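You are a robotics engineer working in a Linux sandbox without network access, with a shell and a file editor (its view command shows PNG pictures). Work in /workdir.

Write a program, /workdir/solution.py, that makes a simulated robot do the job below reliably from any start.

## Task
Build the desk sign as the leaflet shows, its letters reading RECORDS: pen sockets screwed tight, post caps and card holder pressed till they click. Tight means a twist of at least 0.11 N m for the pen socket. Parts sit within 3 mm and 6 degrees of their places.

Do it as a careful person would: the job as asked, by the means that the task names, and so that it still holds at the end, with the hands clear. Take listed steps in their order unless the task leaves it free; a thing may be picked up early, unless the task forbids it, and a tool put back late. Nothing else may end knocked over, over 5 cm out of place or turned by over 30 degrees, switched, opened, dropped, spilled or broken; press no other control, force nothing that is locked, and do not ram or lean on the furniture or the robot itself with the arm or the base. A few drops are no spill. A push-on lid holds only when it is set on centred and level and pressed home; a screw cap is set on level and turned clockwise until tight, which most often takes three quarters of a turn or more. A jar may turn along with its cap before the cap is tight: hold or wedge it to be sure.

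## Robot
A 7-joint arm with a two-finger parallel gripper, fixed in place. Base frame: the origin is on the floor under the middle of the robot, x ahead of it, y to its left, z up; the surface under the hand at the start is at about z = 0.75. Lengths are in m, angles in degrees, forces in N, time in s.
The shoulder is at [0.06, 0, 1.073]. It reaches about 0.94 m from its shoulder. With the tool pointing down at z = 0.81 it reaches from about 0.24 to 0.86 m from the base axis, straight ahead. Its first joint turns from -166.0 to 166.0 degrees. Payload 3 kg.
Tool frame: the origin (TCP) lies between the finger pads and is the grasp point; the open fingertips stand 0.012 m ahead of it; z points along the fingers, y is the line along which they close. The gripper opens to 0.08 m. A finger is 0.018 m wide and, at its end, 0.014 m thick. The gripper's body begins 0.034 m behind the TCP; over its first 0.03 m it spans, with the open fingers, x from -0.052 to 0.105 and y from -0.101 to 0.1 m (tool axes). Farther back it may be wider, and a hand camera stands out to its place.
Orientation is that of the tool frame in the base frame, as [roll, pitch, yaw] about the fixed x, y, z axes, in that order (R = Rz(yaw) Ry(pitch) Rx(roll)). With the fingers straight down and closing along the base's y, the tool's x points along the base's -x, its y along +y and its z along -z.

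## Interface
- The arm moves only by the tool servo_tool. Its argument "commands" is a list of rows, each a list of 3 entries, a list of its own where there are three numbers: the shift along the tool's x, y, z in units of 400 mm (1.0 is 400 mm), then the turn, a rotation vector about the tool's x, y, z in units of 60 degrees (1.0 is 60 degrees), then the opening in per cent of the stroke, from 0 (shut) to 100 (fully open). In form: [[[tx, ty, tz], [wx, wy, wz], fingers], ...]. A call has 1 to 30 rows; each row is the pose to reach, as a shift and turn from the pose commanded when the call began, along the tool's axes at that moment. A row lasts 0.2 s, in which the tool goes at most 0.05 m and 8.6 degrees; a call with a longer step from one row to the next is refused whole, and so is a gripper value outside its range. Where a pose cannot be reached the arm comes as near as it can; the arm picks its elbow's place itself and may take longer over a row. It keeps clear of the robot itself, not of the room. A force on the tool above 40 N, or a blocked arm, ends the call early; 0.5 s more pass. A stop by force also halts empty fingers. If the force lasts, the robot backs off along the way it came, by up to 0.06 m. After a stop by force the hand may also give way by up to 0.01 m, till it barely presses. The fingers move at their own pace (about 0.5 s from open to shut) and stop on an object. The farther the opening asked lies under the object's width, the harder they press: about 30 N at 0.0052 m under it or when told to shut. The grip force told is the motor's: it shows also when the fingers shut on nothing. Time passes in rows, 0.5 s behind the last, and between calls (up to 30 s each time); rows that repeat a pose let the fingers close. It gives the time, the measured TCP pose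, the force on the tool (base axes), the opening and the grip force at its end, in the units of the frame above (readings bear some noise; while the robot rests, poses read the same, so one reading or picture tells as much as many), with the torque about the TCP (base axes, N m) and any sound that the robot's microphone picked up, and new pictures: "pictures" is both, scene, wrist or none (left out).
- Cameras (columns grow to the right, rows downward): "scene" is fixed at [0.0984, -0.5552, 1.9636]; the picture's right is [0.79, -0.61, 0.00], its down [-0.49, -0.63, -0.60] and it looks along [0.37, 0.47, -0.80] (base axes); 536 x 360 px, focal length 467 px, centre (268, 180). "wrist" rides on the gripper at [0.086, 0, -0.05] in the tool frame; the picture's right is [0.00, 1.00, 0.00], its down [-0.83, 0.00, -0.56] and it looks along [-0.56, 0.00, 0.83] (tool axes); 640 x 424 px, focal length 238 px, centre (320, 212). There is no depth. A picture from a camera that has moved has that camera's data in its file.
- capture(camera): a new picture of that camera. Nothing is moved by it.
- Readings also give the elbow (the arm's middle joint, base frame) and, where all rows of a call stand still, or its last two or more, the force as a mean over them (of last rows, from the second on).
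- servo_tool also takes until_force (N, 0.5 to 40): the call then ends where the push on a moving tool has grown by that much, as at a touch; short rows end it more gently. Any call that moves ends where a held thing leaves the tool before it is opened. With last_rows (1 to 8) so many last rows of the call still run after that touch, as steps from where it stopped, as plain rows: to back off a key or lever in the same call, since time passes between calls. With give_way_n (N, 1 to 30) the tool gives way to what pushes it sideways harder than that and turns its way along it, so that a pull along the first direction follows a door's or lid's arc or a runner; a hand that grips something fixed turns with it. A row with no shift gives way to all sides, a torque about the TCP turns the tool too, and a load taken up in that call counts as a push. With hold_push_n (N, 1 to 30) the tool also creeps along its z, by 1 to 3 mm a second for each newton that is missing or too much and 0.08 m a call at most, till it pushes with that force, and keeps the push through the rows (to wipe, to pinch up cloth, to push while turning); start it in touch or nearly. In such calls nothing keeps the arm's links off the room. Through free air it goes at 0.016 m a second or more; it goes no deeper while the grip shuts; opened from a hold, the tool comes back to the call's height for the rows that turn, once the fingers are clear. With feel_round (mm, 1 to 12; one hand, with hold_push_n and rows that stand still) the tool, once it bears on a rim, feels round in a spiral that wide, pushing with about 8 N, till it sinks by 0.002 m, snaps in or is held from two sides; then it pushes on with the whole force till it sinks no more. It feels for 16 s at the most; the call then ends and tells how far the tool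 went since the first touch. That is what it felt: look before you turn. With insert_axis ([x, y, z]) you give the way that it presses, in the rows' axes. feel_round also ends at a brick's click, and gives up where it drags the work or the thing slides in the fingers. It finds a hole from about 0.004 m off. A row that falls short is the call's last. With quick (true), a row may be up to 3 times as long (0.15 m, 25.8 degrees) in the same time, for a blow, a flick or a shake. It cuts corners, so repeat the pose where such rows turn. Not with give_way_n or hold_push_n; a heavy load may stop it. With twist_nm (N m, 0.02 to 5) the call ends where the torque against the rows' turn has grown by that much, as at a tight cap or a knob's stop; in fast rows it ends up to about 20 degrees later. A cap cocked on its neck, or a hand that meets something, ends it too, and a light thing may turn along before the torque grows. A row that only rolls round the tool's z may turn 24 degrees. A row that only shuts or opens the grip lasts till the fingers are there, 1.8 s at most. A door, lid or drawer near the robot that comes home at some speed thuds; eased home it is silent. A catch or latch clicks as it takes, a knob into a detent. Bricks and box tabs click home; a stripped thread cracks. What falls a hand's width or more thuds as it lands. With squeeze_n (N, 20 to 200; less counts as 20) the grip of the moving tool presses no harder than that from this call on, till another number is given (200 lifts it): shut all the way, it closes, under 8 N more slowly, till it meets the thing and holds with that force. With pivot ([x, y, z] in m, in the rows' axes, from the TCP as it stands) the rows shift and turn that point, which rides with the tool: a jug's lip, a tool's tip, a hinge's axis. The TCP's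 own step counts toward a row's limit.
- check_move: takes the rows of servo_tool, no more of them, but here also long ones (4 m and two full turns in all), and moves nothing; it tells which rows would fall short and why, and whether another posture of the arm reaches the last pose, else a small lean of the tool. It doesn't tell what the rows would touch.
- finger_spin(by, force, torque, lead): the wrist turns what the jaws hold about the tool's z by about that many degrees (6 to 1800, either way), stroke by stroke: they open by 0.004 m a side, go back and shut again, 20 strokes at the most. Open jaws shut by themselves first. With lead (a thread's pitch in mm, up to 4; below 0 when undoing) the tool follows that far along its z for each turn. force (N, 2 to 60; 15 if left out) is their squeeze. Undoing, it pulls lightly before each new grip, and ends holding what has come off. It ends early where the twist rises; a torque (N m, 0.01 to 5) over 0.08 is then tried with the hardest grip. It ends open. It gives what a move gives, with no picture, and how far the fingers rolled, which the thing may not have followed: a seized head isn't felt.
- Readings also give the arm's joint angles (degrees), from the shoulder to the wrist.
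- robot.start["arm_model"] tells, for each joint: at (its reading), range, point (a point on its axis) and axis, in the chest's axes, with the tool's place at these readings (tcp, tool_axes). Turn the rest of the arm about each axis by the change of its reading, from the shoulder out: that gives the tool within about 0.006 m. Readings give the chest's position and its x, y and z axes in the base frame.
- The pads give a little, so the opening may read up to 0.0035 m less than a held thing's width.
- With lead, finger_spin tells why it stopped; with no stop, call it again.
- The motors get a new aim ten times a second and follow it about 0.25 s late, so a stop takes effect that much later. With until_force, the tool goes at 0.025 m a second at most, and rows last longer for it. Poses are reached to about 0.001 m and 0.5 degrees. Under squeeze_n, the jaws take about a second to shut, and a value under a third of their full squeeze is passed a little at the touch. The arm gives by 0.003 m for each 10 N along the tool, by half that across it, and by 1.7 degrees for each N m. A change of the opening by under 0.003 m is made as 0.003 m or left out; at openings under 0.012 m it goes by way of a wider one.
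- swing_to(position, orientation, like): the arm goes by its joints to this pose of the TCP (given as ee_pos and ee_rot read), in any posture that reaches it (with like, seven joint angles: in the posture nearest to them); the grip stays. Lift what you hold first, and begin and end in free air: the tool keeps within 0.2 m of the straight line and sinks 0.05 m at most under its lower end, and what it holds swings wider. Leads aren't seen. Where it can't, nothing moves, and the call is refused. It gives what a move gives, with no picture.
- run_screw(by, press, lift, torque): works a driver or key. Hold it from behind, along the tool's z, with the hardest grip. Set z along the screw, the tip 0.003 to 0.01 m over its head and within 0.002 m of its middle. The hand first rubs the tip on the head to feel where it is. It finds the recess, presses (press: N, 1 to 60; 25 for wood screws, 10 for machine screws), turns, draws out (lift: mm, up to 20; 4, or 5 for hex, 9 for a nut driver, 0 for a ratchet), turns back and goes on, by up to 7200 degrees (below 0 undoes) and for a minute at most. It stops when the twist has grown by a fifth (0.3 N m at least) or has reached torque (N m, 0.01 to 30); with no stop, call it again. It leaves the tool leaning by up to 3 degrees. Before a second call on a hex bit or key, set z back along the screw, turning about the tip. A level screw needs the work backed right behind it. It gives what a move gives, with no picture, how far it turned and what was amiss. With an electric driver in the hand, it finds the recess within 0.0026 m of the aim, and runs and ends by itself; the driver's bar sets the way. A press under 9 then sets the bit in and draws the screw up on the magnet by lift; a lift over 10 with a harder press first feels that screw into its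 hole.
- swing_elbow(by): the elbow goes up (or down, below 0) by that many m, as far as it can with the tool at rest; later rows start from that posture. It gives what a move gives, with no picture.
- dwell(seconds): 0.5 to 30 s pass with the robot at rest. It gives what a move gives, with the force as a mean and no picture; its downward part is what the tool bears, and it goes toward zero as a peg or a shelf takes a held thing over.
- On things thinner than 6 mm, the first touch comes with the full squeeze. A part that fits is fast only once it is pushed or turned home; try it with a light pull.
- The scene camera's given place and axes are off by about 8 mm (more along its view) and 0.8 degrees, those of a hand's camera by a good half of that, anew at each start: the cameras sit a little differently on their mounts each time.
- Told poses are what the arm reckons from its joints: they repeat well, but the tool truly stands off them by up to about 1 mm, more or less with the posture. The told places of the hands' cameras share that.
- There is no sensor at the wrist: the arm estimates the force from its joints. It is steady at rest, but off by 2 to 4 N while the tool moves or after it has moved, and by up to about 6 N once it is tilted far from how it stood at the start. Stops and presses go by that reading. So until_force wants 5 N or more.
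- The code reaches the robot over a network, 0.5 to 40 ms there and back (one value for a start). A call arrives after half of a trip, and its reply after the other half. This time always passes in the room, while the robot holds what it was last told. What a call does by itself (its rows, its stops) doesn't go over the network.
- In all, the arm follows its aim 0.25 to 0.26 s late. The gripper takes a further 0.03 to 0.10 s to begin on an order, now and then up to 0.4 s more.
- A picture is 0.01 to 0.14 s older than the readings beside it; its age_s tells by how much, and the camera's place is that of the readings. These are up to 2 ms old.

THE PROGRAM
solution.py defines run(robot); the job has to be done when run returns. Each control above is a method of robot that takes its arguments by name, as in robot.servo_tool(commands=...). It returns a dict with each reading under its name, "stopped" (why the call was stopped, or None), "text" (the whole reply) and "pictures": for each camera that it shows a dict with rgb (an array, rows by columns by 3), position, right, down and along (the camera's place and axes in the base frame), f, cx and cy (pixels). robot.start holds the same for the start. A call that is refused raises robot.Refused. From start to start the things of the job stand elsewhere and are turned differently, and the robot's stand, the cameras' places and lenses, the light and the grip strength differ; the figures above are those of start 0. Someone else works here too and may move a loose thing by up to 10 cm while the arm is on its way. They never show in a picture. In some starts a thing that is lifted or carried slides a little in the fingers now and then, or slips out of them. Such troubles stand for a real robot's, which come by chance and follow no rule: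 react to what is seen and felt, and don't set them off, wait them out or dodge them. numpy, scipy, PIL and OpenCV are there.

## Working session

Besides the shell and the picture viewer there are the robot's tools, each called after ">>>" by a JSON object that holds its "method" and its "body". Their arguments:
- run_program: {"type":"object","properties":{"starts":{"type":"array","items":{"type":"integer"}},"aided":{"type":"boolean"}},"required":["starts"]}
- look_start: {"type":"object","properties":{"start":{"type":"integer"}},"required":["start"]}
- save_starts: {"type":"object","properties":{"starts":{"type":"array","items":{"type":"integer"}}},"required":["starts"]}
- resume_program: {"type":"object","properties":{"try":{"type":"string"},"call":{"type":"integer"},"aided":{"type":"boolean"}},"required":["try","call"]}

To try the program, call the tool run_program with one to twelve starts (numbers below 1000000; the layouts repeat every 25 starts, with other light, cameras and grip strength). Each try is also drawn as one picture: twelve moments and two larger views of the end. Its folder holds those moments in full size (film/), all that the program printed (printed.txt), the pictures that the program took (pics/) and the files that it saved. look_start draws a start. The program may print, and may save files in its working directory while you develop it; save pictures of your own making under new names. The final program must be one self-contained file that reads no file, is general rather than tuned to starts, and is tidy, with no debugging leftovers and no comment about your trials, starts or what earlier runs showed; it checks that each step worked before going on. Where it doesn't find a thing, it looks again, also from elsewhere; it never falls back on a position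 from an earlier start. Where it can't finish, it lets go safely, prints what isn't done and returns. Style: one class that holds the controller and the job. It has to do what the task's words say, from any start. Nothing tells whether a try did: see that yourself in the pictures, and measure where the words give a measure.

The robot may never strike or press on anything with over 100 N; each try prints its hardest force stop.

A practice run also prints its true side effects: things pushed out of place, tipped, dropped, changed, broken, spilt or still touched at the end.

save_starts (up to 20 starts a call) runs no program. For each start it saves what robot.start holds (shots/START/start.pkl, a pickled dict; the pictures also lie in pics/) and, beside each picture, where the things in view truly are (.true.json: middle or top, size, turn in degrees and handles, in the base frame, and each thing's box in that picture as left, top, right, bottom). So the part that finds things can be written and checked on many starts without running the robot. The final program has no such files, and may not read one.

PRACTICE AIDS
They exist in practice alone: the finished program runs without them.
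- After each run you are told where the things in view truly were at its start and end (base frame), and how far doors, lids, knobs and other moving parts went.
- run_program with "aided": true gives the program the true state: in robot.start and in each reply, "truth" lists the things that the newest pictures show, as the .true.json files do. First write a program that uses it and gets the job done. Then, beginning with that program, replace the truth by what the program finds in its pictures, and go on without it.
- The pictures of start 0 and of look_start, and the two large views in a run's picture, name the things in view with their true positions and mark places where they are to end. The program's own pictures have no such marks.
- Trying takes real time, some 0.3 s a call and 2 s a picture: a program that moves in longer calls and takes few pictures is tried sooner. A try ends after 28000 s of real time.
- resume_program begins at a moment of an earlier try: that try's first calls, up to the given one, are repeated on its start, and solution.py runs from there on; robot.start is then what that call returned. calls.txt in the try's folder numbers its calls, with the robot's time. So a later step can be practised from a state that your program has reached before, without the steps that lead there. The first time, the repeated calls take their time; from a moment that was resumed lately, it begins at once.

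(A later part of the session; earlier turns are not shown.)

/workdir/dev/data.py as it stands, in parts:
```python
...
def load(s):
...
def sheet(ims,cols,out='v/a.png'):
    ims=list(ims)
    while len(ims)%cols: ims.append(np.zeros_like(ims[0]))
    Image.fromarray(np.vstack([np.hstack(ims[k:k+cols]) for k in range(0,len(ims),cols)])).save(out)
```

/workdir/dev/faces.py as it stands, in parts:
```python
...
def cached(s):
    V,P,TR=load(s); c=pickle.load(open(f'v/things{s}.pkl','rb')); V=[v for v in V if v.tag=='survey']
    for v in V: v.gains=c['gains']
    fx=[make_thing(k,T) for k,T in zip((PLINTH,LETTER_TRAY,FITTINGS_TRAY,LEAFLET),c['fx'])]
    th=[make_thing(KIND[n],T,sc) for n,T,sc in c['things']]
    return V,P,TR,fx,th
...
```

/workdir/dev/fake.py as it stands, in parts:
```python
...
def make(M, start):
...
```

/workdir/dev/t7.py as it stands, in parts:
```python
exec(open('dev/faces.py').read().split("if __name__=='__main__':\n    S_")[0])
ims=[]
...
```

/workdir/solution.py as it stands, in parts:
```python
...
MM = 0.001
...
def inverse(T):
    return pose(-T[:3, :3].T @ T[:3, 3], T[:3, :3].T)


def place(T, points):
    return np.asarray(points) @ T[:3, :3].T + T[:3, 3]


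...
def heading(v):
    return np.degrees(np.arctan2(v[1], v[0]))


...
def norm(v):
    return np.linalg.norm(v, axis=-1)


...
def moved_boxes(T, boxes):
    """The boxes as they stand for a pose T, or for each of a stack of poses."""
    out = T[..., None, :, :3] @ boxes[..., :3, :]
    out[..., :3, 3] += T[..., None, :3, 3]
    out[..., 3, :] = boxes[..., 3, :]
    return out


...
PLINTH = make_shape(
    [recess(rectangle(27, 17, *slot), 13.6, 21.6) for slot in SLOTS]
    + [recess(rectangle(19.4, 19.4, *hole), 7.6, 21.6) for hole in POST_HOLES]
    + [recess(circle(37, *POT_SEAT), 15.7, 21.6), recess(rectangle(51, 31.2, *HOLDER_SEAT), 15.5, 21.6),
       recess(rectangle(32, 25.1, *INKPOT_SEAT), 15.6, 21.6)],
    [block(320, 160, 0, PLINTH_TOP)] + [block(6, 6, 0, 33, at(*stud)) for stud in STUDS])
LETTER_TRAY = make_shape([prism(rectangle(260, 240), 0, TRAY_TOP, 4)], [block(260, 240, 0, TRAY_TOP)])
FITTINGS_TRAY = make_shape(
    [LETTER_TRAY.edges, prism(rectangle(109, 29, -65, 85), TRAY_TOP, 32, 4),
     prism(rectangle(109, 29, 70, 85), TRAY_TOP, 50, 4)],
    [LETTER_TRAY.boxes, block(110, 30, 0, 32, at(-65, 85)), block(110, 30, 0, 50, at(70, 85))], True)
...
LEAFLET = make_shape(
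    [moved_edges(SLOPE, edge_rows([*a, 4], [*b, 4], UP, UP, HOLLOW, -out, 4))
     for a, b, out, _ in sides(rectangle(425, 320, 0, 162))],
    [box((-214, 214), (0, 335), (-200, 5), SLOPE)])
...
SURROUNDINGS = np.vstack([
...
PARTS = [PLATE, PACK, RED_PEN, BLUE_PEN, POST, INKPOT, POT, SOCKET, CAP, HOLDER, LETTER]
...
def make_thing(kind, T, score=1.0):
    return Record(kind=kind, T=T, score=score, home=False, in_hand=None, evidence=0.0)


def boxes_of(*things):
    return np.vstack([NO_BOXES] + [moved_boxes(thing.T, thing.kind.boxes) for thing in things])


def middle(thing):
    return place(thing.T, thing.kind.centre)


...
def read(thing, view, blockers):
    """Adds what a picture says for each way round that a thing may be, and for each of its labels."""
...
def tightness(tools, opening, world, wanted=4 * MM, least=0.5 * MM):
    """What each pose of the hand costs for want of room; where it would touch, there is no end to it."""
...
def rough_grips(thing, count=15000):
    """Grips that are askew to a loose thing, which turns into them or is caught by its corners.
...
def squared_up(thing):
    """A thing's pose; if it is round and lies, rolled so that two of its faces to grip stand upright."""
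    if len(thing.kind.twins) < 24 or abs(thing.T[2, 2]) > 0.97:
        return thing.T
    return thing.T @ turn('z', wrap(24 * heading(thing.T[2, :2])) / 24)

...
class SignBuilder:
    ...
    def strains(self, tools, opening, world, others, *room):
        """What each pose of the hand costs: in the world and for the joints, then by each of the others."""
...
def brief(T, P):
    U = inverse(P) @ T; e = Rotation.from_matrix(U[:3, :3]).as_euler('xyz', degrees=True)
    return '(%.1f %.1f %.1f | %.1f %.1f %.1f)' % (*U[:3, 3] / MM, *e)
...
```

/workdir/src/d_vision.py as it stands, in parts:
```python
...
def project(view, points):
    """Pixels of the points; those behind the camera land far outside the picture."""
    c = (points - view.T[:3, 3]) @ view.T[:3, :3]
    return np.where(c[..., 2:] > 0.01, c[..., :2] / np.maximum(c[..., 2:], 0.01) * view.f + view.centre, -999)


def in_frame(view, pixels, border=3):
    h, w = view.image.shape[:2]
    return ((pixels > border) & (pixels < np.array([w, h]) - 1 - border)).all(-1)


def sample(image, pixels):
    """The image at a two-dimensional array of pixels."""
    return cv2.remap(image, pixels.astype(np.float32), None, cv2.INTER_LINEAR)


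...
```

View /workdir/v/m.png

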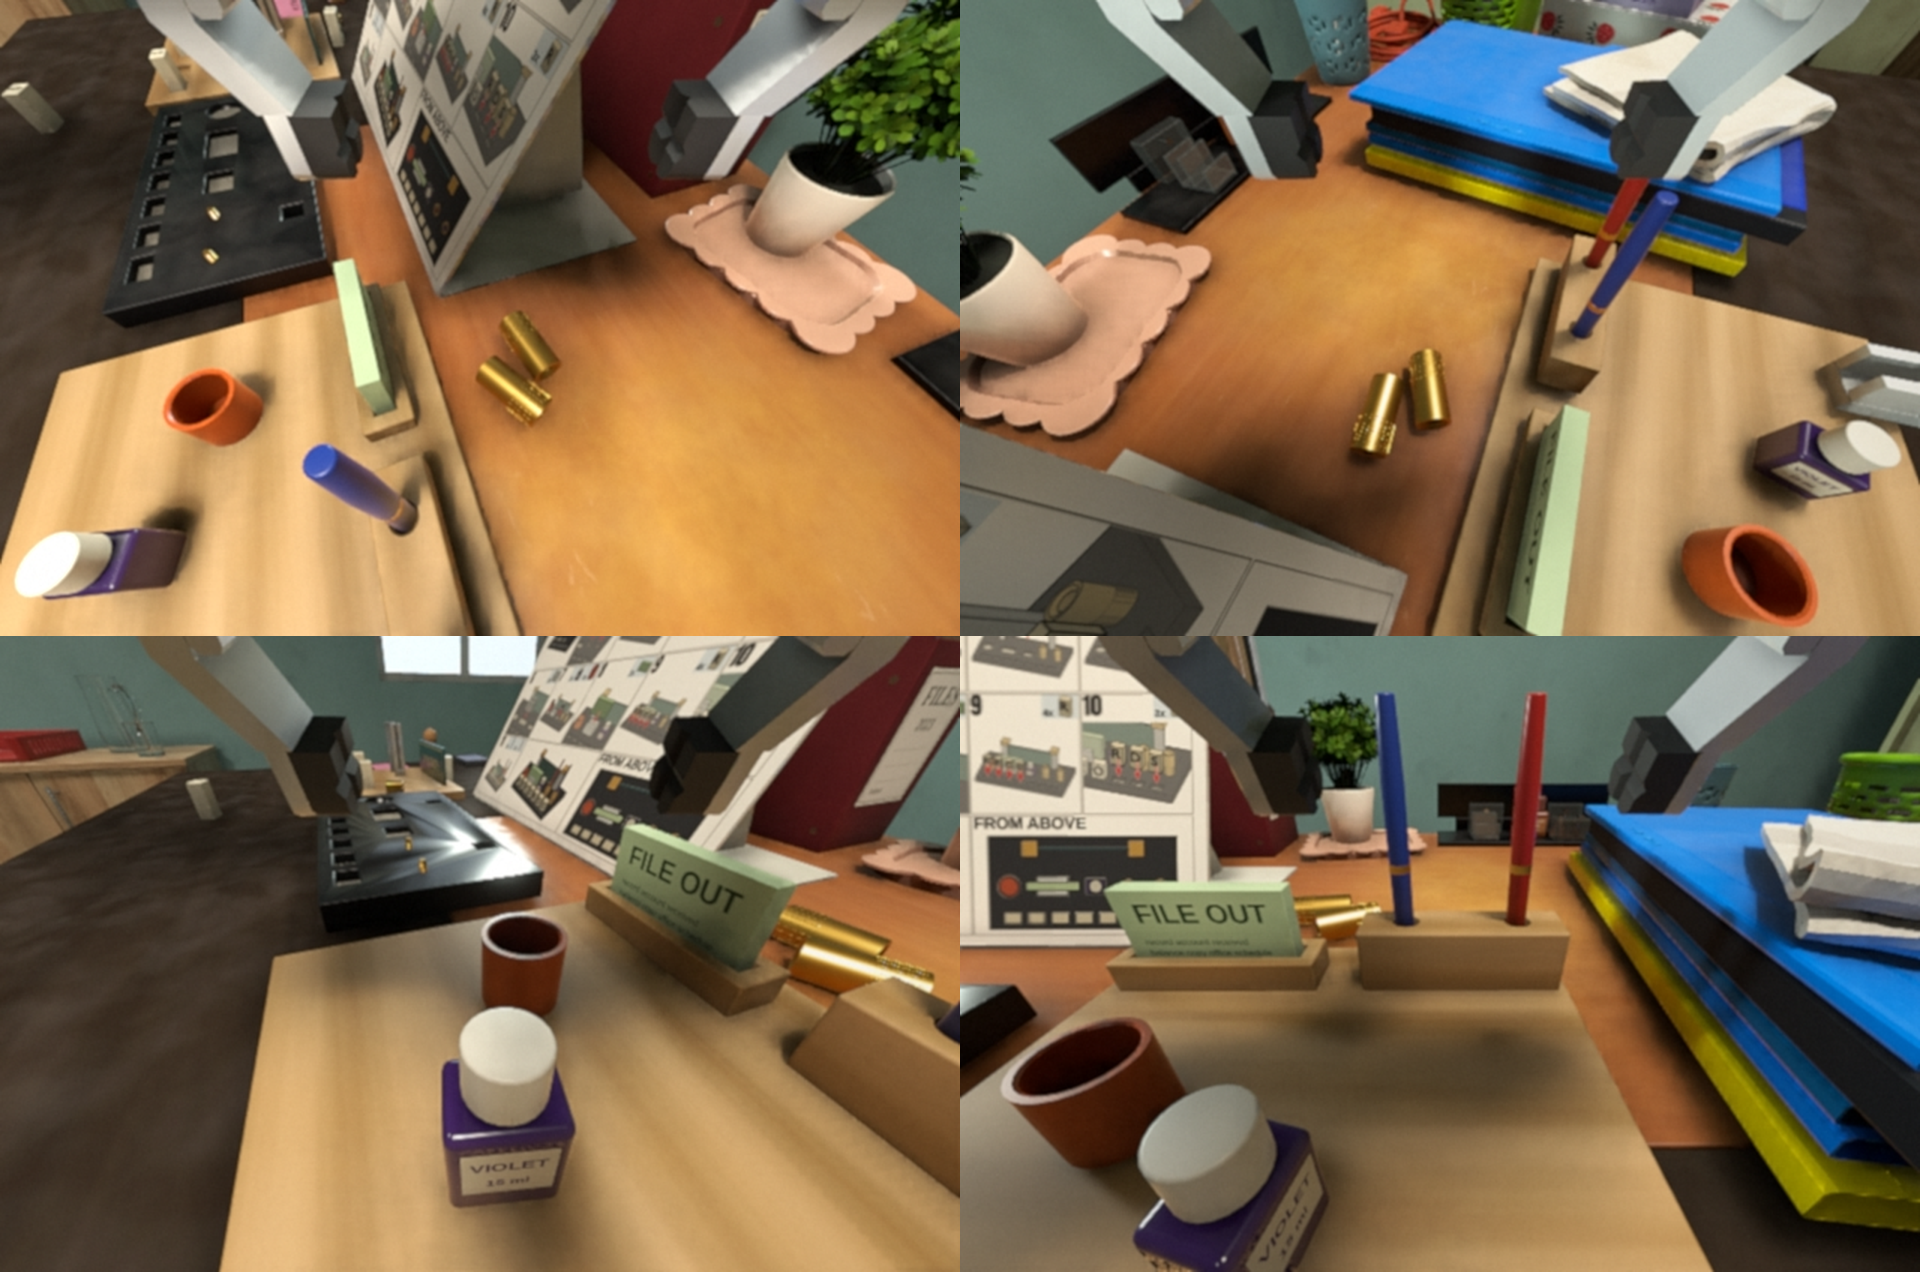

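```bash
cd /workdir; cat > dev/t10.py <<'E'
import sys,time,pickle,warnings; warnings.simplefilter('ignore')
exec(open('solution.py').read())
import types; M=types.SimpleNamespace(**globals()); exec(open('dev/fake.py').read())
KIND={k.name:k for k in PARTS}
CASES={2:(313,158),5:(226,175),10:(250,193),11:(432,68),13:(231,186),15:(223,197),18:(420,179),19:(233,190),21:(235,161),23:(296,202),9:(-244,175)}
def setup(s):
    B=SignBuilder(make(M,s)); c=pickle.load(open(f'v/things{s}.pkl','rb')); P=B.plinth=c['P']
    B.fixtures=[make_thing(k,T) for k,T in zip((PLINTH,LETTER_TRAY,FITTINGS_TRAY,LEAFLET),c['fx'])]; B.things=[make_thing(KIND[n],T,sc) for n,T,sc in c['things']]
    t=min(B.things,key=lambda t:norm(place(inverse(P),middle(t))[:2]/MM-CASES[s])); t.T=squared_up(t); return B,P,t
if __name__=='__main__':
  for s in map(int,sys.argv[1:]):
    B,P,t=setup(s); print(s,CASES[s],'axis %.0f'%(heading((inverse(P)@t.T)[:3,2])%180),'radial %.0f'%(heading(middle(t)-[.06,0,0])-heading(P[:3,0])),'r %.3f'%norm(middle(t)[:2]),'leaflet',brief(B.fixtures[3].T,P),'tray',brief(B.fixtures[2].T,P))
    tools,op,cost=rough_grips(t,80000)
    groups=dict(desk=moved_boxes(P,SURROUNDINGS[:1]),folders=moved_boxes(P,SURROUNDINGS[1:]),leaflet=boxes_of(B.fixtures[3]),trays=boxes_of(*B.fixtures[:3]))
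    ok=np.isfinite(tightness(tools,op,groups['desk'])); tools,op,cost=tools[ok],op[ok],cost[ok]
    G={k:np.isfinite(tightness(tools,op,g)) for k,g in groups.items() if k!='desk'}
    some=sum(G.values())>=2; tools,op,cost=tools[some],op[some],cost[some]
    S=np.isfinite(B.strains(tools,op,groups['desk'],[groups[k] for k in G])); names=['reach',*G]
    print('    all ok',S.all(0).sum(),' without:',{n:int(np.delete(S,i,0).all(0).sum()) if i else int(np.all([g[some] for g in G.values()],0).sum()) for i,n in enumerate(names)},flush=True)
E
export OMP_NUM_THREADS=1; (python dev/t10.py 2 5 10 11 13 9 > v/o1 &  python dev/t10.py 15 18 19 21 23 > v/o2; wait); cat v/o1 v/o2
```

```text
2 (313, 158) axis 23 radial 58 r 0.926 leaflet (-18.7 145.5 0.3 | -0.0 0.0 -0.3) tray (319.5 -9.8 -1.4 | -0.0 -0.0 2.7)
    all ok 0  without: {'reach': 9731, 'folders': 0, 'leaflet': 33, 'trays': 81}
5 (226, 175) axis 99 radial 72 r 0.899 leaflet (-13.1 155.7 -0.3 | 0.0 0.0 0.1) tray (324.7 15.0 -1.3 | 0.0 -0.0 -0.0)
    all ok 1  without: {'reach': 24, 'folders': 1, 'leaflet': 269, 'trays': 5}
10 (250, 193) axis 122 radial 63 r 0.915 leaflet (-12.4 156.1 -0.5 | 0.0 0.0 0.1) tray (324.3 14.6 -0.5 | 0.0 0.0 -0.0)
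    all ok 6  without: {'reach': 1964, 'folders': 6, 'leaflet': 350, 'trays': 65}
11 (432, 68) axis 1 radial 54 r 0.778 leaflet (-11.9 155.6 0.3 | -0.0 -0.0 0.0) tray (325.0 14.6 -1.1 | 0.0 0.0 -0.0)
    all ok 0  without: {'reach': 0, 'folders': 3196, 'leaflet': 0, 'trays': 9701}
13 (231, 186) axis 61 radial 70 r 0.866 leaflet (-13.4 156.3 -0.3 | 0.0 0.0 -0.3) tray (324.7 13.2 -1.1 | 0.0 0.0 -0.1)
    all ok 4  without: {'reach': 750, 'folders': 4, 'leaflet': 2113, 'trays': 47}
9 (-244, 175) axis 77 radial 110 r 0.803 leaflet (-11.3 152.3 -0.1 | 0.0 0.0 0.4) tray (325.6 16.5 -1.9 | -0.0 0.0 0.2)
    all ok 0  without: {'reach': 0, 'folders': 0, 'leaflet': 7419, 'trays': 0}
15 (223, 197) axis 41 radial 68 r 0.898 leaflet (-17.6 149.0 0.2 | 0.0 0.0 -0.2) tray (324.0 -4.4 -1.4 | -0.0 -0.0 2.1)
    all ok 0  without: {'reach': 113, 'folders': 0, 'leaflet': 512, 'trays': 0}
18 (420, 179) axis 91 radial 58 r 0.936 leaflet (-11.0 155.6 0.1 | 0.0 0.0 -0.1) tray (324.9 14.5 -1.7 | 0.0 -0.0 0.0)
    all ok 2  without: {'reach': 1342, 'folders': 3, 'leaflet': 2, 'trays': 75}
19 (233, 190) axis 12 radial 67 r 0.887 leaflet (-13.4 155.2 -0.5 | 0.0 0.0 -0.2) tray (324.6 14.0 -2.0 | 0.0 0.0 0.0)
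    all ok 0  without: {'reach': 640, 'folders': 0, 'leaflet': 717, 'trays': 1}
21 (235, 161) axis 166 radial 77 r 0.814 leaflet (-11.6 154.1 0.7 | -0.0 0.0 0.3) tray (324.1 16.0 -1.3 | -0.0 0.0 0.1)
    all ok 11  without: {'reach': 43, 'folders': 11, 'leaflet': 2622, 'trays': 1966}
23 (296, 202) axis 61 radial 60 r 0.877 leaflet (-12.8 155.3 -0.2 | 0.0 0.0 0.1) tray (324.6 15.5 -2.1 | 0.0 0.0 0.1)
    all ok 1  without: {'reach': 5794, 'folders': 1, 'leaflet': 89, 'trays': 12}
```

```bash
cd /workdir; cat > dev/t11.py <<'E'
exec(open('dev/data.py').read())
V,P,TR=load(0); m=inverse(V[0].told)@V[0].T
def view(n):
    j=json.load(open(f'runs/004_start0/pics/{n:03d}_wrist.json')); j['rgb']=np.array(Image.open(f'runs/004_start0/pics/{n:03d}_wrist.png').convert('RGB')); return j
j=view(133); print({k:v for k,v in j.items() if k!='rgb'})
E
python dev/t11.py; cat > dev/t12.py <<'E'
exec(open('dev/faces.py').read().split("if __name__=='__main__':\n    S_")[0])
ims=[]
for s in (14,18):
    V,P,TR,fx,th=cached(s); vs=sorted(V,key=lambda v:norm(place(inverse(P),v.T[:3,3])[:2]/MM-(450,120)))[:4]
    for z in (50,60,70,80,90,100):
        x,y=np.meshgrid(np.arange(460,620,1.),np.arange(400,-100,-1.)); X=place(P,np.dstack([x,y,0*x+z])*MM)
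        A=[np.where(in_frame(v,project(v,X))[...,None],sample(v.rgb,project(v,X)),np.nan) for v in vs+[min(V,key=lambda v:norm(place(inverse(P),v.T[:3,3])[:2]/MM-(230,-10)))]]
        im=np.nan_to_num(np.nanmean(A,0)).astype(np.uint8); im[:,40]=255; im[:,90]=255; im[::100]=255; cv2.putText(im,f'{s} z{z}',(2,14),0,.45,(255,255,0)); ims.append(im)
sheet(ims,12)
E
python dev/t12.py 2>/dev/null
```

```text
{'position': [0.7695, -0.1699, 0.9906], 'right': [0.94, 0.3414, -0.0017], 'down': [0.2823, -0.7746, 0.566], 'along': [0.192, -0.5326, -0.8243], 'f': 237.7, 'cx': 320.0, 'cy': 212.0, 'age_s': 0.03}
```

View /workdir/v/a.png

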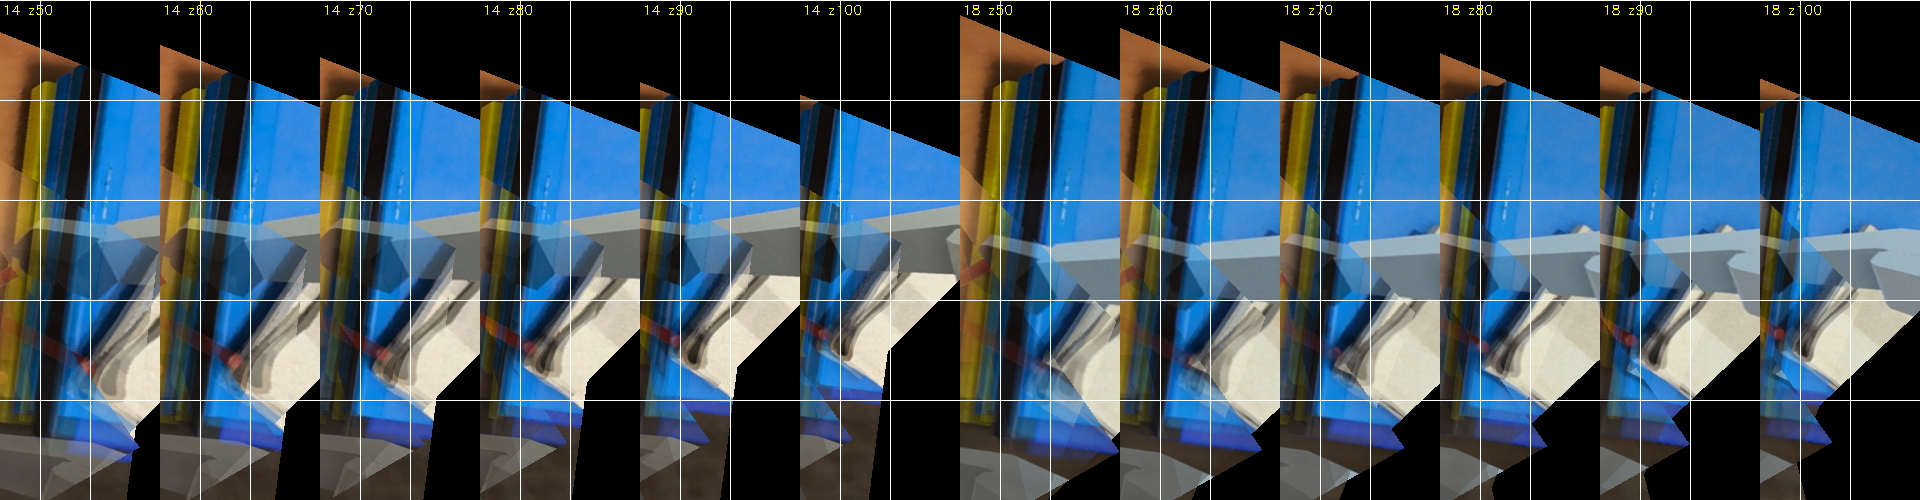

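```bash
cd /workdir; ls; wc -l src/*.py dev/*.py; cat dev/build.py; cat dev/hook.py
```

```text
dev
pics
runs
shots
solution.py
src
start0
v
    92 src/a_geom.py
   147 src/b_shapes.py
   118 src/c_parts.py
   197 src/d_vision.py
   121 src/e_arm.py
   142 src/f_find.py
   116 src/g_read.py
   120 src/g_take.py
   192 src/h_motion.py
   137 src/i_look.py
   281 src/j_job.py
    44 dev/ba.py
    42 dev/base.py
     4 dev/build.py
     7 dev/c1.py
     4 dev/cache_things.py
    32 dev/coarse.py
    12 dev/col.py
    21 dev/col2.py
    13 dev/crop.py
    18 dev/d2.py
    48 dev/d3.py
    46 dev/d4.py
    17 dev/d5.py
     8 dev/d6.py
    12 dev/d7.py
    33 dev/d8.py
    16 dev/d9.py
    34 dev/data.py
    54 dev/dims.py
    28 dev/faces.py
    18 dev/fake.py
    14 dev/handview.py
    51 dev/hook.py
    29 dev/iktest.py
    26 dev/meas.py
    17 dev/mont.py
    18 dev/o2.py
    19 dev/o3.py
    15 dev/orth.py
    20 dev/stats.py
    51 dev/survey_job.py
    61 dev/t1.py
    19 dev/t10.py
     5 dev/t11.py
     9 dev/t12.py
    11 dev/t2.py
    18 dev/t3.py
    16 dev/t4.py
     9 dev/t5.py
    18 dev/t6.py
    14 dev/t7.py
    26 dev/t8.py
    19 dev/t9.py
     7 dev/tri.py
  2666 total
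import sys,glob
s=''.join(open(f).read() for f in sorted(glob.glob('src/*.py')))
for h in sys.argv[1:]: s+='\n'+open(h).read()
open('solution.py','w').write(s)
import pickle, time, traceback, functools
LOG = []
def log(*a): print(*a)
class Spy:
    def __init__(s, robot):
        s.robot, s.start, s.Refused, s.calls, s.pics = robot, robot.start, robot.Refused, [], 0
    def __getattr__(s, name):
        def call(**k):
            r = getattr(s.robot, name)(**k)
            slim = {a: b for a, b in r.items() if a != 'pictures'}
            slim['pictures'] = {c: {a: b for a, b in p.items() if a != 'rgb'} for c, p in (r.get('pictures') or {}).items()}
            s.calls.append((name, k, slim))
            o = {a: b for a, b in k.items() if a not in ('commands', 'camera')}
            extra = {a: b for a, b in r.items() if a not in ('time_s', 'ee_pos', 'ee_rot', 'ft_force', 'torque', 'finger_gap', 'finger_force', 'joint angles', 'elbow', 'chest position', 'chest axes', 'text', 'pictures', 'stopped', 'truth')}
            if name != 'capture' and (o or extra or r.get('stopped')):
                log('     #%d' % len(s.calls), name, o, 'z %.1f' % (r['ee_pos'][2] * 1000 - 750), 'F', r['ft_force'], 'gap %.1f' % (r['finger_gap'] * 1000), r.get('stopped') or '', extra or '')
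            return r
        return call
def brief(T, P):
    U = inverse(P) @ T; e = Rotation.from_matrix(U[:3, :3]).as_euler('xyz', degrees=True)
    return '(%.1f %.1f %.1f | %.1f %.1f %.1f)' % (*U[:3, 3] / MM, *e)
def delta(A, B, c=np.zeros(3), axes=np.eye(3)):
    return '[%.1f %.1f %.1f | %.1f %.1f %.1f]' % (*(place(B, c) - place(A, c)) @ axes / MM, *turn_between(A, B) @ axes)
class Dev(SignBuilder):
    def n(s): return '#%d' % len(s.robot.calls)
    def survey(s):
        super().survey(); log('SURVEY', s.n(), 'plinth', np.round(s.plinth[:3, 3], 4), round(heading(s.plinth[:3, 0]), 2), ' '.join(f'{t.kind.name[-6:]}:{t.score:.2f}' for t in s.things), 'missing', [k.name for k in PARTS if s.missing(k)])
    def refit(s, thing, view, *a):
        T = thing.T
        try: super().refit(thing, view, *a)
        finally: log('   refit', s.n(), thing.kind.name, '%.2f' % thing.score, brief(thing.T, s.plinth), delta(T, thing.T, thing.kind.centre, s.plinth[:3, :3]), np.round(np.max(thing.evidence, 1), 1) if np.ndim(thing.evidence) and len(thing.evidence) > 1 else '')
    def check_hold(s, view):
        T = s.held.T; super().check_hold(view); log('   hold', s.n(), '%.2f' % s.held.score, delta(T, s.held.T, s.held.kind.centre, s.tool[:3, :3]))
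    def seat_seen(s, seat, view):
        T = super().seat_seen(seat, view); log('   seat', delta(seat.T, T, axes=s.plinth[:3, :3])); return T
    def take(s, thing, grip, label):
        log('  TAKE', s.n(), thing.kind.name, label, brief(thing.T, s.plinth), 'tool', brief(thing.T @ grip.T, s.plinth), 'w %.0f cost %.1f' % (grip.width / MM, grip.cost), 'aside' if grip.then else 'home', 'cpu %.0f' % time.process_time())
        super().take(thing, grip, label)
    def insert(s, seat):
        r = super().insert(seat); log('   inserted', s.n(), 'short %.1f' % (r / MM), brief(s.held.T, s.plinth)); return r
    def seek(s, kind):
        m = s.missing(kind); super().seek(kind)
        if m: log('  SEEK', s.n(), kind.name, m, '->', s.missing(kind))
def run(robot):
    spy = Spy(robot)
    try: Dev(spy).run()
    except BaseException as e:
        log(traceback.format_exc()[-1500:])
    finally:
        log('calls', len(spy.calls), 'cpu %.0f' % time.process_time())
        if not hasattr(robot, 'replay'): pickle.dump((robot.start, spy.calls), open('calls.pkl', 'wb'))
```

```bash
cd /workdir; cat src/a_geom.py src/b_shapes.py src/c_parts.py
```

```text
"""Builds the desk sign with one arm and the camera on its hand.

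Every part is found by fitting its outline to wrist pictures, taken by a grip that is
checked against a model of the desk, stood up first if it lies, and set into the plinth.
Lengths are in m and angles in degrees; poses are 4 x 4 matrices in the base frame.
"""
import itertools

import cv2
import numpy as np
from scipy.optimize import linear_sum_assignment
from scipy.spatial.transform import Rotation

MM = 0.001
UP = np.array([0.0, 0.0, 1.0])


class Record:
    """Named values that belong together."""

    def __init__(self, **values):
        vars(self).update(values)


# ---------------------------------------------------------------- poses

def pose(p=(0, 0, 0), R=None):
    T = np.eye(4)
    T[:3, 3] = p
    if R is not None:
        T[:3, :3] = R
    return T


def turn(axis, angle):
    """The pose that turns by angle about 'x', 'y' or 'z'."""
    i, j = {'x': (1, 2), 'y': (2, 0), 'z': (0, 1)}[axis]
    T = np.eye(4)
    T[i, i] = T[j, j] = np.cos(np.radians(angle))
    T[j, i] = np.sin(np.radians(angle))
    T[i, j] = -T[j, i]
    return T


def at(x=0.0, y=0.0, z=0.0, yaw=0.0):
    """A level pose, its place given in mm."""
    return pose(np.array([x, y, z]) * MM) @ turn('z', yaw)


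def inverse(T):
    return pose(-T[:3, :3].T @ T[:3, 3], T[:3, :3].T)


def place(T, points):
    return np.asarray(points) @ T[:3, :3].T + T[:3, 3]


def shifted(T, by):
    return pose(T[:3, 3] + by, T[:3, :3])


def nudged(T, twist, centre):
    """T after a shift twist[:3] and a turn twist[3:] (radians) about centre."""
    R = Rotation.from_rotvec(twist[3:]).as_matrix()
    return pose(centre + twist[:3] - R @ centre, R) @ T


def turn_between(A, B):
    """The rotation vector (base axes, degrees) that takes the axes of A to those of B."""
    return Rotation.from_matrix(B[:3, :3] @ A[:3, :3].T).as_rotvec(degrees=True)


def heading(v):
    return np.degrees(np.arctan2(v[1], v[0]))


def wrap(angle):
    return (angle + 180.0) % 360.0 - 180.0


def norm(v):
    return np.linalg.norm(v, axis=-1)


def unit(v):
    return v / np.maximum(norm(v), 1e-12)[..., None]


def hand(p, yaw, tilt=0.0):
    """Fingers down with the camera looking along yaw; tilt swings the fingers that way."""
    return pose(p) @ turn('z', yaw) @ turn('y', 180.0 - tilt)


# ---------------------------------------------------------------- shapes
# A shape is a set of edge points (for pictures) and of boxes (for hiding and for clearance).
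# An edge row holds: point, direction, the two faces' normals, the least and the most of those
# faces that look at the camera while the edge shows, and the side on which it is brighter.

SHARP, OUTLINE, HOLLOW = (1, 2), (1, 1), (2, 2)


def edge_rows(a, b, first, second, rule, bright=(0, 0, 0), step=2.0):
    a, b = np.array(a, float), np.array(b, float)
    length = norm(b - a)
    count = max(1, int((length - 1.0) / step))
    share = 0.5 + (np.arange(count) - (count - 1) / 2) * step / length
    rest = np.r_[(b - a) / length, first, second, rule, bright]
    return np.c_[(a + share[:, None] * (b - a)) * MM, np.tile(rest, (count, 1))]


def sides(outline):
    """For an anticlockwise outline: each side's ends, its normal and that of the side before."""
    outline = np.array(outline, float)
    run = unit(np.roll(outline, -1, 0) - outline)
    out = np.c_[run[:, 1], -run[:, 0], np.zeros(len(run))]
    return zip(outline, np.roll(outline, -1, 0), out, np.roll(out, 1, 0))


def rectangle(w, d, x=0.0, y=0.0):
    return [(x + i * w / 2, y + j * d / 2) for i, j in ((-1, -1), (1, -1), (1, 1), (-1, 1))]


def circle(d, x=0.0, y=0.0):
    a = np.arange(32) * np.pi / 16
    return np.c_[x + d / 2 * np.cos(a), y + d / 2 * np.sin(a)]


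def prism(outline, low, high, step=2.0):
    upright = OUTLINE if len(outline) > 16 else SHARP
    return np.vstack([rows for a, b, out, before in sides(outline) for rows in (
        edge_rows([*a, high], [*b, high], out, UP, SHARP, step=step),
        edge_rows([*a, low], [*b, low], out, -UP, SHARP, step=step),
        edge_rows([*a, low], [*a, high], out, before, upright, step=step))])


def barrel(lower, upper, low, high):
    """The outline of a round stretch that goes from the lower diameter to the upper."""
    return np.vstack([edge_rows([*a * lower, low], [*a * upper, high], out, before, OUTLINE, step=3)
                      for a, _, out, before in sides(circle(1))])


def mouth(outline, z, facing=UP):
    """The rim of a hole."""
    return np.vstack([edge_rows([*a, z], [*b, z], facing, facing, HOLLOW)
                      for a, b, _, _ in sides(outline)])


def recess(outline, floor, rim):
    """The border of a recess's pale floor, as it shows from above."""
    return np.vstack([rows for a, b, out, _ in sides(outline) for rows in (
        edge_rows([*a, floor], [*b, floor], -out, UP, HOLLOW, -out, 2.5),
        edge_rows([*a, rim], [*b, rim], -out, UP, OUTLINE, -out, 2.5))])


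def moved_edges(T, rows):
    rows = rows.copy()
    rows[:, :3] = place(T, rows[:, :3])
    for k in (3, 6, 9, 14):
        rows[:, k:k + 3] = rows[:, k:k + 3] @ T[:3, :3].T
    return rows


def box(x, y, z, frame=np.eye(4)):
    """A box between the given bounds (mm): its pose, with the half sizes in the last row."""
    bounds = np.array([x, y, z], float) * MM
    B = frame @ pose(bounds.mean(1))
    B[3, :3] = np.ptp(bounds, axis=1) / 2
    return B[None]


def block(w, d, low, high, frame=np.eye(4)):
    return box((-w / 2, w / 2), (-d / 2, d / 2), (low, high), frame)


def drum(d, low, high, frame=np.eye(4)):
    return np.vstack([block(0.94 * d, 0.46 * d, low, high, frame @ turn('z', a))
                      for a in (0, 45, 90, 135)])


def moved_boxes(T, boxes):
    """The boxes as they stand for a pose T, or for each of a stack of poses."""
    out = T[..., None, :, :3] @ boxes[..., :3, :]
    out[..., :3, 3] += T[..., None, :3, 3]
    out[..., 3, :] = boxes[..., 3, :]
    return out


def corners(boxes):
    signs = np.array(list(itertools.product((-1, 1), repeat=3)))
    offsets = np.einsum('bij,bkj->bki', boxes[:, :3, :3], signs * boxes[:, None, 3, :3])
    return (boxes[:, None, :3, 3] + offsets).reshape(-1, 3)


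def hidden(eye, points, boxes, grow=0.0):
    """Which points some box hides from the eye."""
    if not len(boxes) or not len(points):
        return np.zeros(len(points), bool)
    middle = points.mean(0)
    sight = middle - eye
    rel = boxes[:, :3, 3] - eye
    off = rel - np.clip(rel @ sight / (sight @ sight), 0, 1)[:, None] * sight
    boxes = boxes[norm(off) < norm(boxes[:, 3, :3]) + norm(points - middle).max() + abs(grow)]
    R, half = boxes[:, :3, :3], boxes[:, None, 3, :3] + grow
    start = np.einsum('bi,bij->bj', eye - boxes[:, :3, 3], R)[:, None]
    run = (points - eye) @ R + 1e-12
    a, b = (-half - start) / run, (half - start) / run
    enter, leave = np.minimum(a, b).max(-1), np.maximum(a, b).min(-1)
    return ((enter < leave) & (enter < 1) & (leave > 0)).any(0)


def box_gaps(A, B):
    """How far apart two equally long lists of boxes are at least, pair by pair."""
    a, b = A[:, :3, :3].swapaxes(1, 2), B[:, :3, :3].swapaxes(1, 2)
    across = np.cross(a[:, :, None], b[:, None]).reshape(-1, 9, 3)
    across = np.where(norm(across)[..., None] > 1e-3, unit(across), a[:, :1])
    axes = np.concatenate([a, b, across], 1)
    apart = np.abs(axes @ (B[:, :3, 3] - A[:, :3, 3])[..., None])
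    for S in (A, B):
        apart = apart - np.abs(axes @ S[:, :3, :3]) @ S[:, 3, :3, None]
    return apart[..., 0].max(1)


def point_gaps(points, boxes):
    """The distance from each point to each box."""
    local = np.tensordot(points, boxes[:, :3, :3], (-1, 1))
    local = local - np.einsum('bi,bij->bj', boxes[:, :3, 3], boxes[:, :3, :3])
    return norm(np.maximum(np.abs(local) - boxes[:, 3, :3], 0))


def clearance(movers, boxes, enough):
    """For each set of moving boxes, its least gap to the fixed boxes, up to enough."""
    gaps = np.full(len(movers), float(enough))
    rough = point_gaps(movers[..., :3, 3], boxes) - norm(movers[..., 3, :3])[..., None]
    which, own, other = np.nonzero(rough < enough)
    for k in range(0, len(which), 20000):
        some = slice(k, k + 20000)
        np.minimum.at(gaps, which[some], box_gaps(movers[which[some], own[some]], boxes[other[some]]))
    return gaps


# ---------------------------------------------------------------- the things
# Sizes are in mm. A thing's frame has its origin under its middle, z up and y to its back.

DESK = 0.75
NO_BOXES = np.zeros((0, 4, 4))
SAME = np.eye(4)[None]


def make_shape(edges, boxes, hides_itself=False, **more):
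    boxes = np.vstack(boxes)
    ends = corners(boxes)
    return Record(edges=np.vstack(edges), boxes=boxes, hides_itself=hides_itself,
                  centre=(ends.min(0) + ends.max(0)) / 2, size=np.ptp(ends, axis=0), **more)


PLINTH_TOP, TRAY_TOP = 22, 14
SLOTS = [(40 * k, -60) for k in range(-3, 4)]
STUDS = [(76, -6), (130, -6)]
POST_HOLES = [(-89.5, 58), (89.5, 58)]
POT_SEAT, HOLDER_SEAT, INKPOT_SEAT = (-126, -6), (-51, -6), (20, -6)

PLINTH = make_shape(
    [recess(rectangle(27, 17, *slot), 13.6, 21.6) for slot in SLOTS]
    + [recess(rectangle(19.4, 19.4, *hole), 7.6, 21.6) for hole in POST_HOLES]
    + [recess(circle(37, *POT_SEAT), 15.7, 21.6), recess(rectangle(51, 31.2, *HOLDER_SEAT), 15.5, 21.6),
       recess(rectangle(32, 25.1, *INKPOT_SEAT), 15.6, 21.6)],
    [block(320, 160, 0, PLINTH_TOP)] + [block(6, 6, 0, 33, at(*stud)) for stud in STUDS])

LETTER_TRAY = make_shape([prism(rectangle(260, 240), 0, TRAY_TOP, 4)], [block(260, 240, 0, TRAY_TOP)])
FITTINGS_TRAY = make_shape(
    [LETTER_TRAY.edges, prism(rectangle(109, 29, -65, 85), TRAY_TOP, 32, 4),
     prism(rectangle(109, 29, 70, 85), TRAY_TOP, 50, 4)],
    [LETTER_TRAY.boxes, block(110, 30, 0, 32, at(-65, 85)), block(110, 30, 0, 50, at(70, 85))], True)

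SLOPE = turn('x', 52.5)
LEAFLET = make_shape(
    [moved_edges(SLOPE, edge_rows([*a, 4], [*b, 4], UP, UP, HOLLOW, -out, 4))
     for a, b, out, _ in sides(rectangle(425, 320, 0, 162))],
    [box((-214, 214), (0, 335), (-200, 5), SLOPE)])

# Seen from the plinth: the desk, and the room that the hand leaves to what else stands on it.
SURROUNDINGS = np.vstack([
    box((-1500, 1500), (-500, 900), (-100, 0)), box((0, 400), (0, 470), (0, 110), at(494, -55, 0, -5)),
    box((-900, -533), (150, 420), (0, 90)), box((-900, 900), (360, 900), (0, 330))])


def spins(step):
    return np.array([turn('z', angle) for angle in range(0, 360, step)])


def with_flip(poses, height):
    """The poses, and the same with the part end over end."""
    return np.vstack([poses, poses @ at(z=height) @ turn('x', 180)])


def jaw_faces(width, breadth, low, high, heights, frame=np.eye(4), cost=0.0):
    """Two faces to grip, width apart along the frame's y; the heights are where on them."""
    return Record(width=width * MM, breadth=breadth, low=low, high=high, heights=heights, frame=frame, cost=cost)


def make_part(name, count, colour, edges, boxes, twins, faces, ways=SAME, hides_itself=False, **more):
    """Twins are the turns that leave a part the same; ways are those that only keep its outline."""
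    more = {'fill': 0.75, 'squeeze': 200, 'bother': 6, 'labels': ' ', 'prints': [], 'tells': None, **more}
    return make_shape(edges, boxes, hides_itself, name=name, count=count, colour=colour, twins=twins,
                      ways=ways, faces=faces, cache={}, **more)


ACROSS = turn('z', 90)
POST_SECTION = [(-9, -9), (9, -9), (9, -3), (3, -3), (3, 3), (9, 3), (9, 9), (-9, 9)]
HOLDER_SECTION = [(-15, 0), (15, 0), (15, 34), (7, 34), (7, 12), (-7, 12), (-7, 34), (-15, 34)]

SOCKET = make_part(
    'pen socket', 2, 'brass', [prism(circle(22), 0, 48)], [drum(22, 0, 48)], spins(15),
    [jaw_faces(22, 8, 0, 48, (8, 16, 24, 32, 40)),
     jaw_faces(48, 16, -8, 8, (0,), at(z=24) @ turn('x', 90), 1.5)], with_flip(SAME, 48))
POST = make_part(
    'post', 2, 'steel', [prism(POST_SECTION, 0, 88, 3)],
    [box((-9, 3), (-9, 9), (0, 88)), box((-9, 9), (-9, -3), (0, 88)), box((-9, 9), (3, 9), (0, 88))],
    with_flip(SAME, 88), [jaw_faces(18, 18, 0, 88, (10, 27, 44, 61, 78)),
                          jaw_faces(18, 18, 0, 88, (10, 27, 44, 61, 78), ACROSS, 0.3)], hides_itself=True, fill=0.2)
PLATE = make_part(
    'name plate', 1, 'teal', [prism(rectangle(172, 5), 0, 60, 4)], [block(172, 5, 0, 60)], spins(180),
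    [jaw_faces(5, 172, 0, 60, (10, 30, 48))], with_flip(SAME, 60), fill=0.4, bother=np.inf)
CAP = make_part(
    'post cap', 2, 'brass', [prism(rectangle(25, 25), 0, 14)], [block(25, 25, 0, 14)], spins(90),
    [jaw_faces(25, 25, 0, 14, (7,))], with_flip(SAME, 14))
HOLDER = make_part(
    'card holder', 1, 'grey', [moved_edges(ACROSS @ turn('x', 90), prism(HOLDER_SECTION, -25, 25))],
    [block(50, 30, 0, 12), box((-25, 25), (-15, -7), (0, 34)), box((-25, 25), (7, 15), (0, 34))], spins(180),
    [jaw_faces(30, 50, 0, 34, (10, 17, 24)), jaw_faces(50, 30, 0, 34, (10, 17), ACROSS, 2.0)],
    hides_itself=True)
INKPOT = make_part(
    'inkpot', 1, 'violet', [prism(rectangle(29, 22.3), 0, 37), prism(circle(21), 37, 53.5)],
    [block(30, 23, 0, 38), drum(21, 38, 54)], spins(180),
    [jaw_faces(23, 28, 0, 37, (12, 20, 28)), jaw_faces(30, 21, 0, 37, (12, 20, 28), ACROSS, 0.3)],
    hides_itself=True, fill=0.3)
POT = make_part(
    'clip pot', 1, 'orange', [prism(circle(35.7), 0, 34)], [drum(36, 0, 34)], spins(15),
    [jaw_faces(36, 8, 0, 34, (10, 17, 24))], with_flip(SAME, 34))
PACK = make_part(
    'card pack', 1, 'mint', [prism(rectangle(88, 12), 0, 52, 3)], [block(88, 12, 0, 52)], spins(180),
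    [jaw_faces(12, 88, 0, 52, (10, 26, 42))], with_flip(SAME, 52), squeeze=20)
LETTER = make_part(
    'letter', 7, 'ivory', [prism(rectangle(25.8, 15.8), 0, 44)], [block(26, 16, 0, 44)], SAME,
    [jaw_faces(16, 26, 0, 44, (7, 14, 22, 30, 37)), jaw_faces(26, 16, 0, 44, (7, 14, 22, 30, 37), ACROSS, 0.3)],
    with_flip(spins(180), 44))
RED_PEN, BLUE_PEN = (make_part(
    f'{colour} pen', 1, colour, [barrel(10, 10, 16, 100), barrel(10, 7.4, 100, 131), mouth(circle(7), 131.5)],
    [drum(10, 0, 132)], spins(15), [jaw_faces(10, 8, 0, 132, (66, 92, 112))], with_flip(SAME, 132), bother=10)
    for colour in ('red', 'blue'))
PARTS = [PLATE, PACK, RED_PEN, BLUE_PEN, POST, INKPOT, POT, SOCKET, CAP, HOLDER, LETTER]

# Where the trays have seats for parts: the tray, the part and its pose in the tray.
BERTHS = ([(0, LETTER, at(x, -85, 8)) for x in (-90, -30, 30, 90)] + [(0, LETTER, at(x, -20, 8)) for x in (-60, 0, 60)]
          + [(0, POST, at(x, 48, 8, yaw)) for x in (-95, -40) for yaw in (0, 90, 180, 270)]
          + [(0, PLATE, at(0, 100, 8)), (1, PACK, at(-65, 85, 18))]
          + [(1, pen, at(x, 85, 18)) for x in (39, 99) for pen in (RED_PEN, BLUE_PEN)])
```

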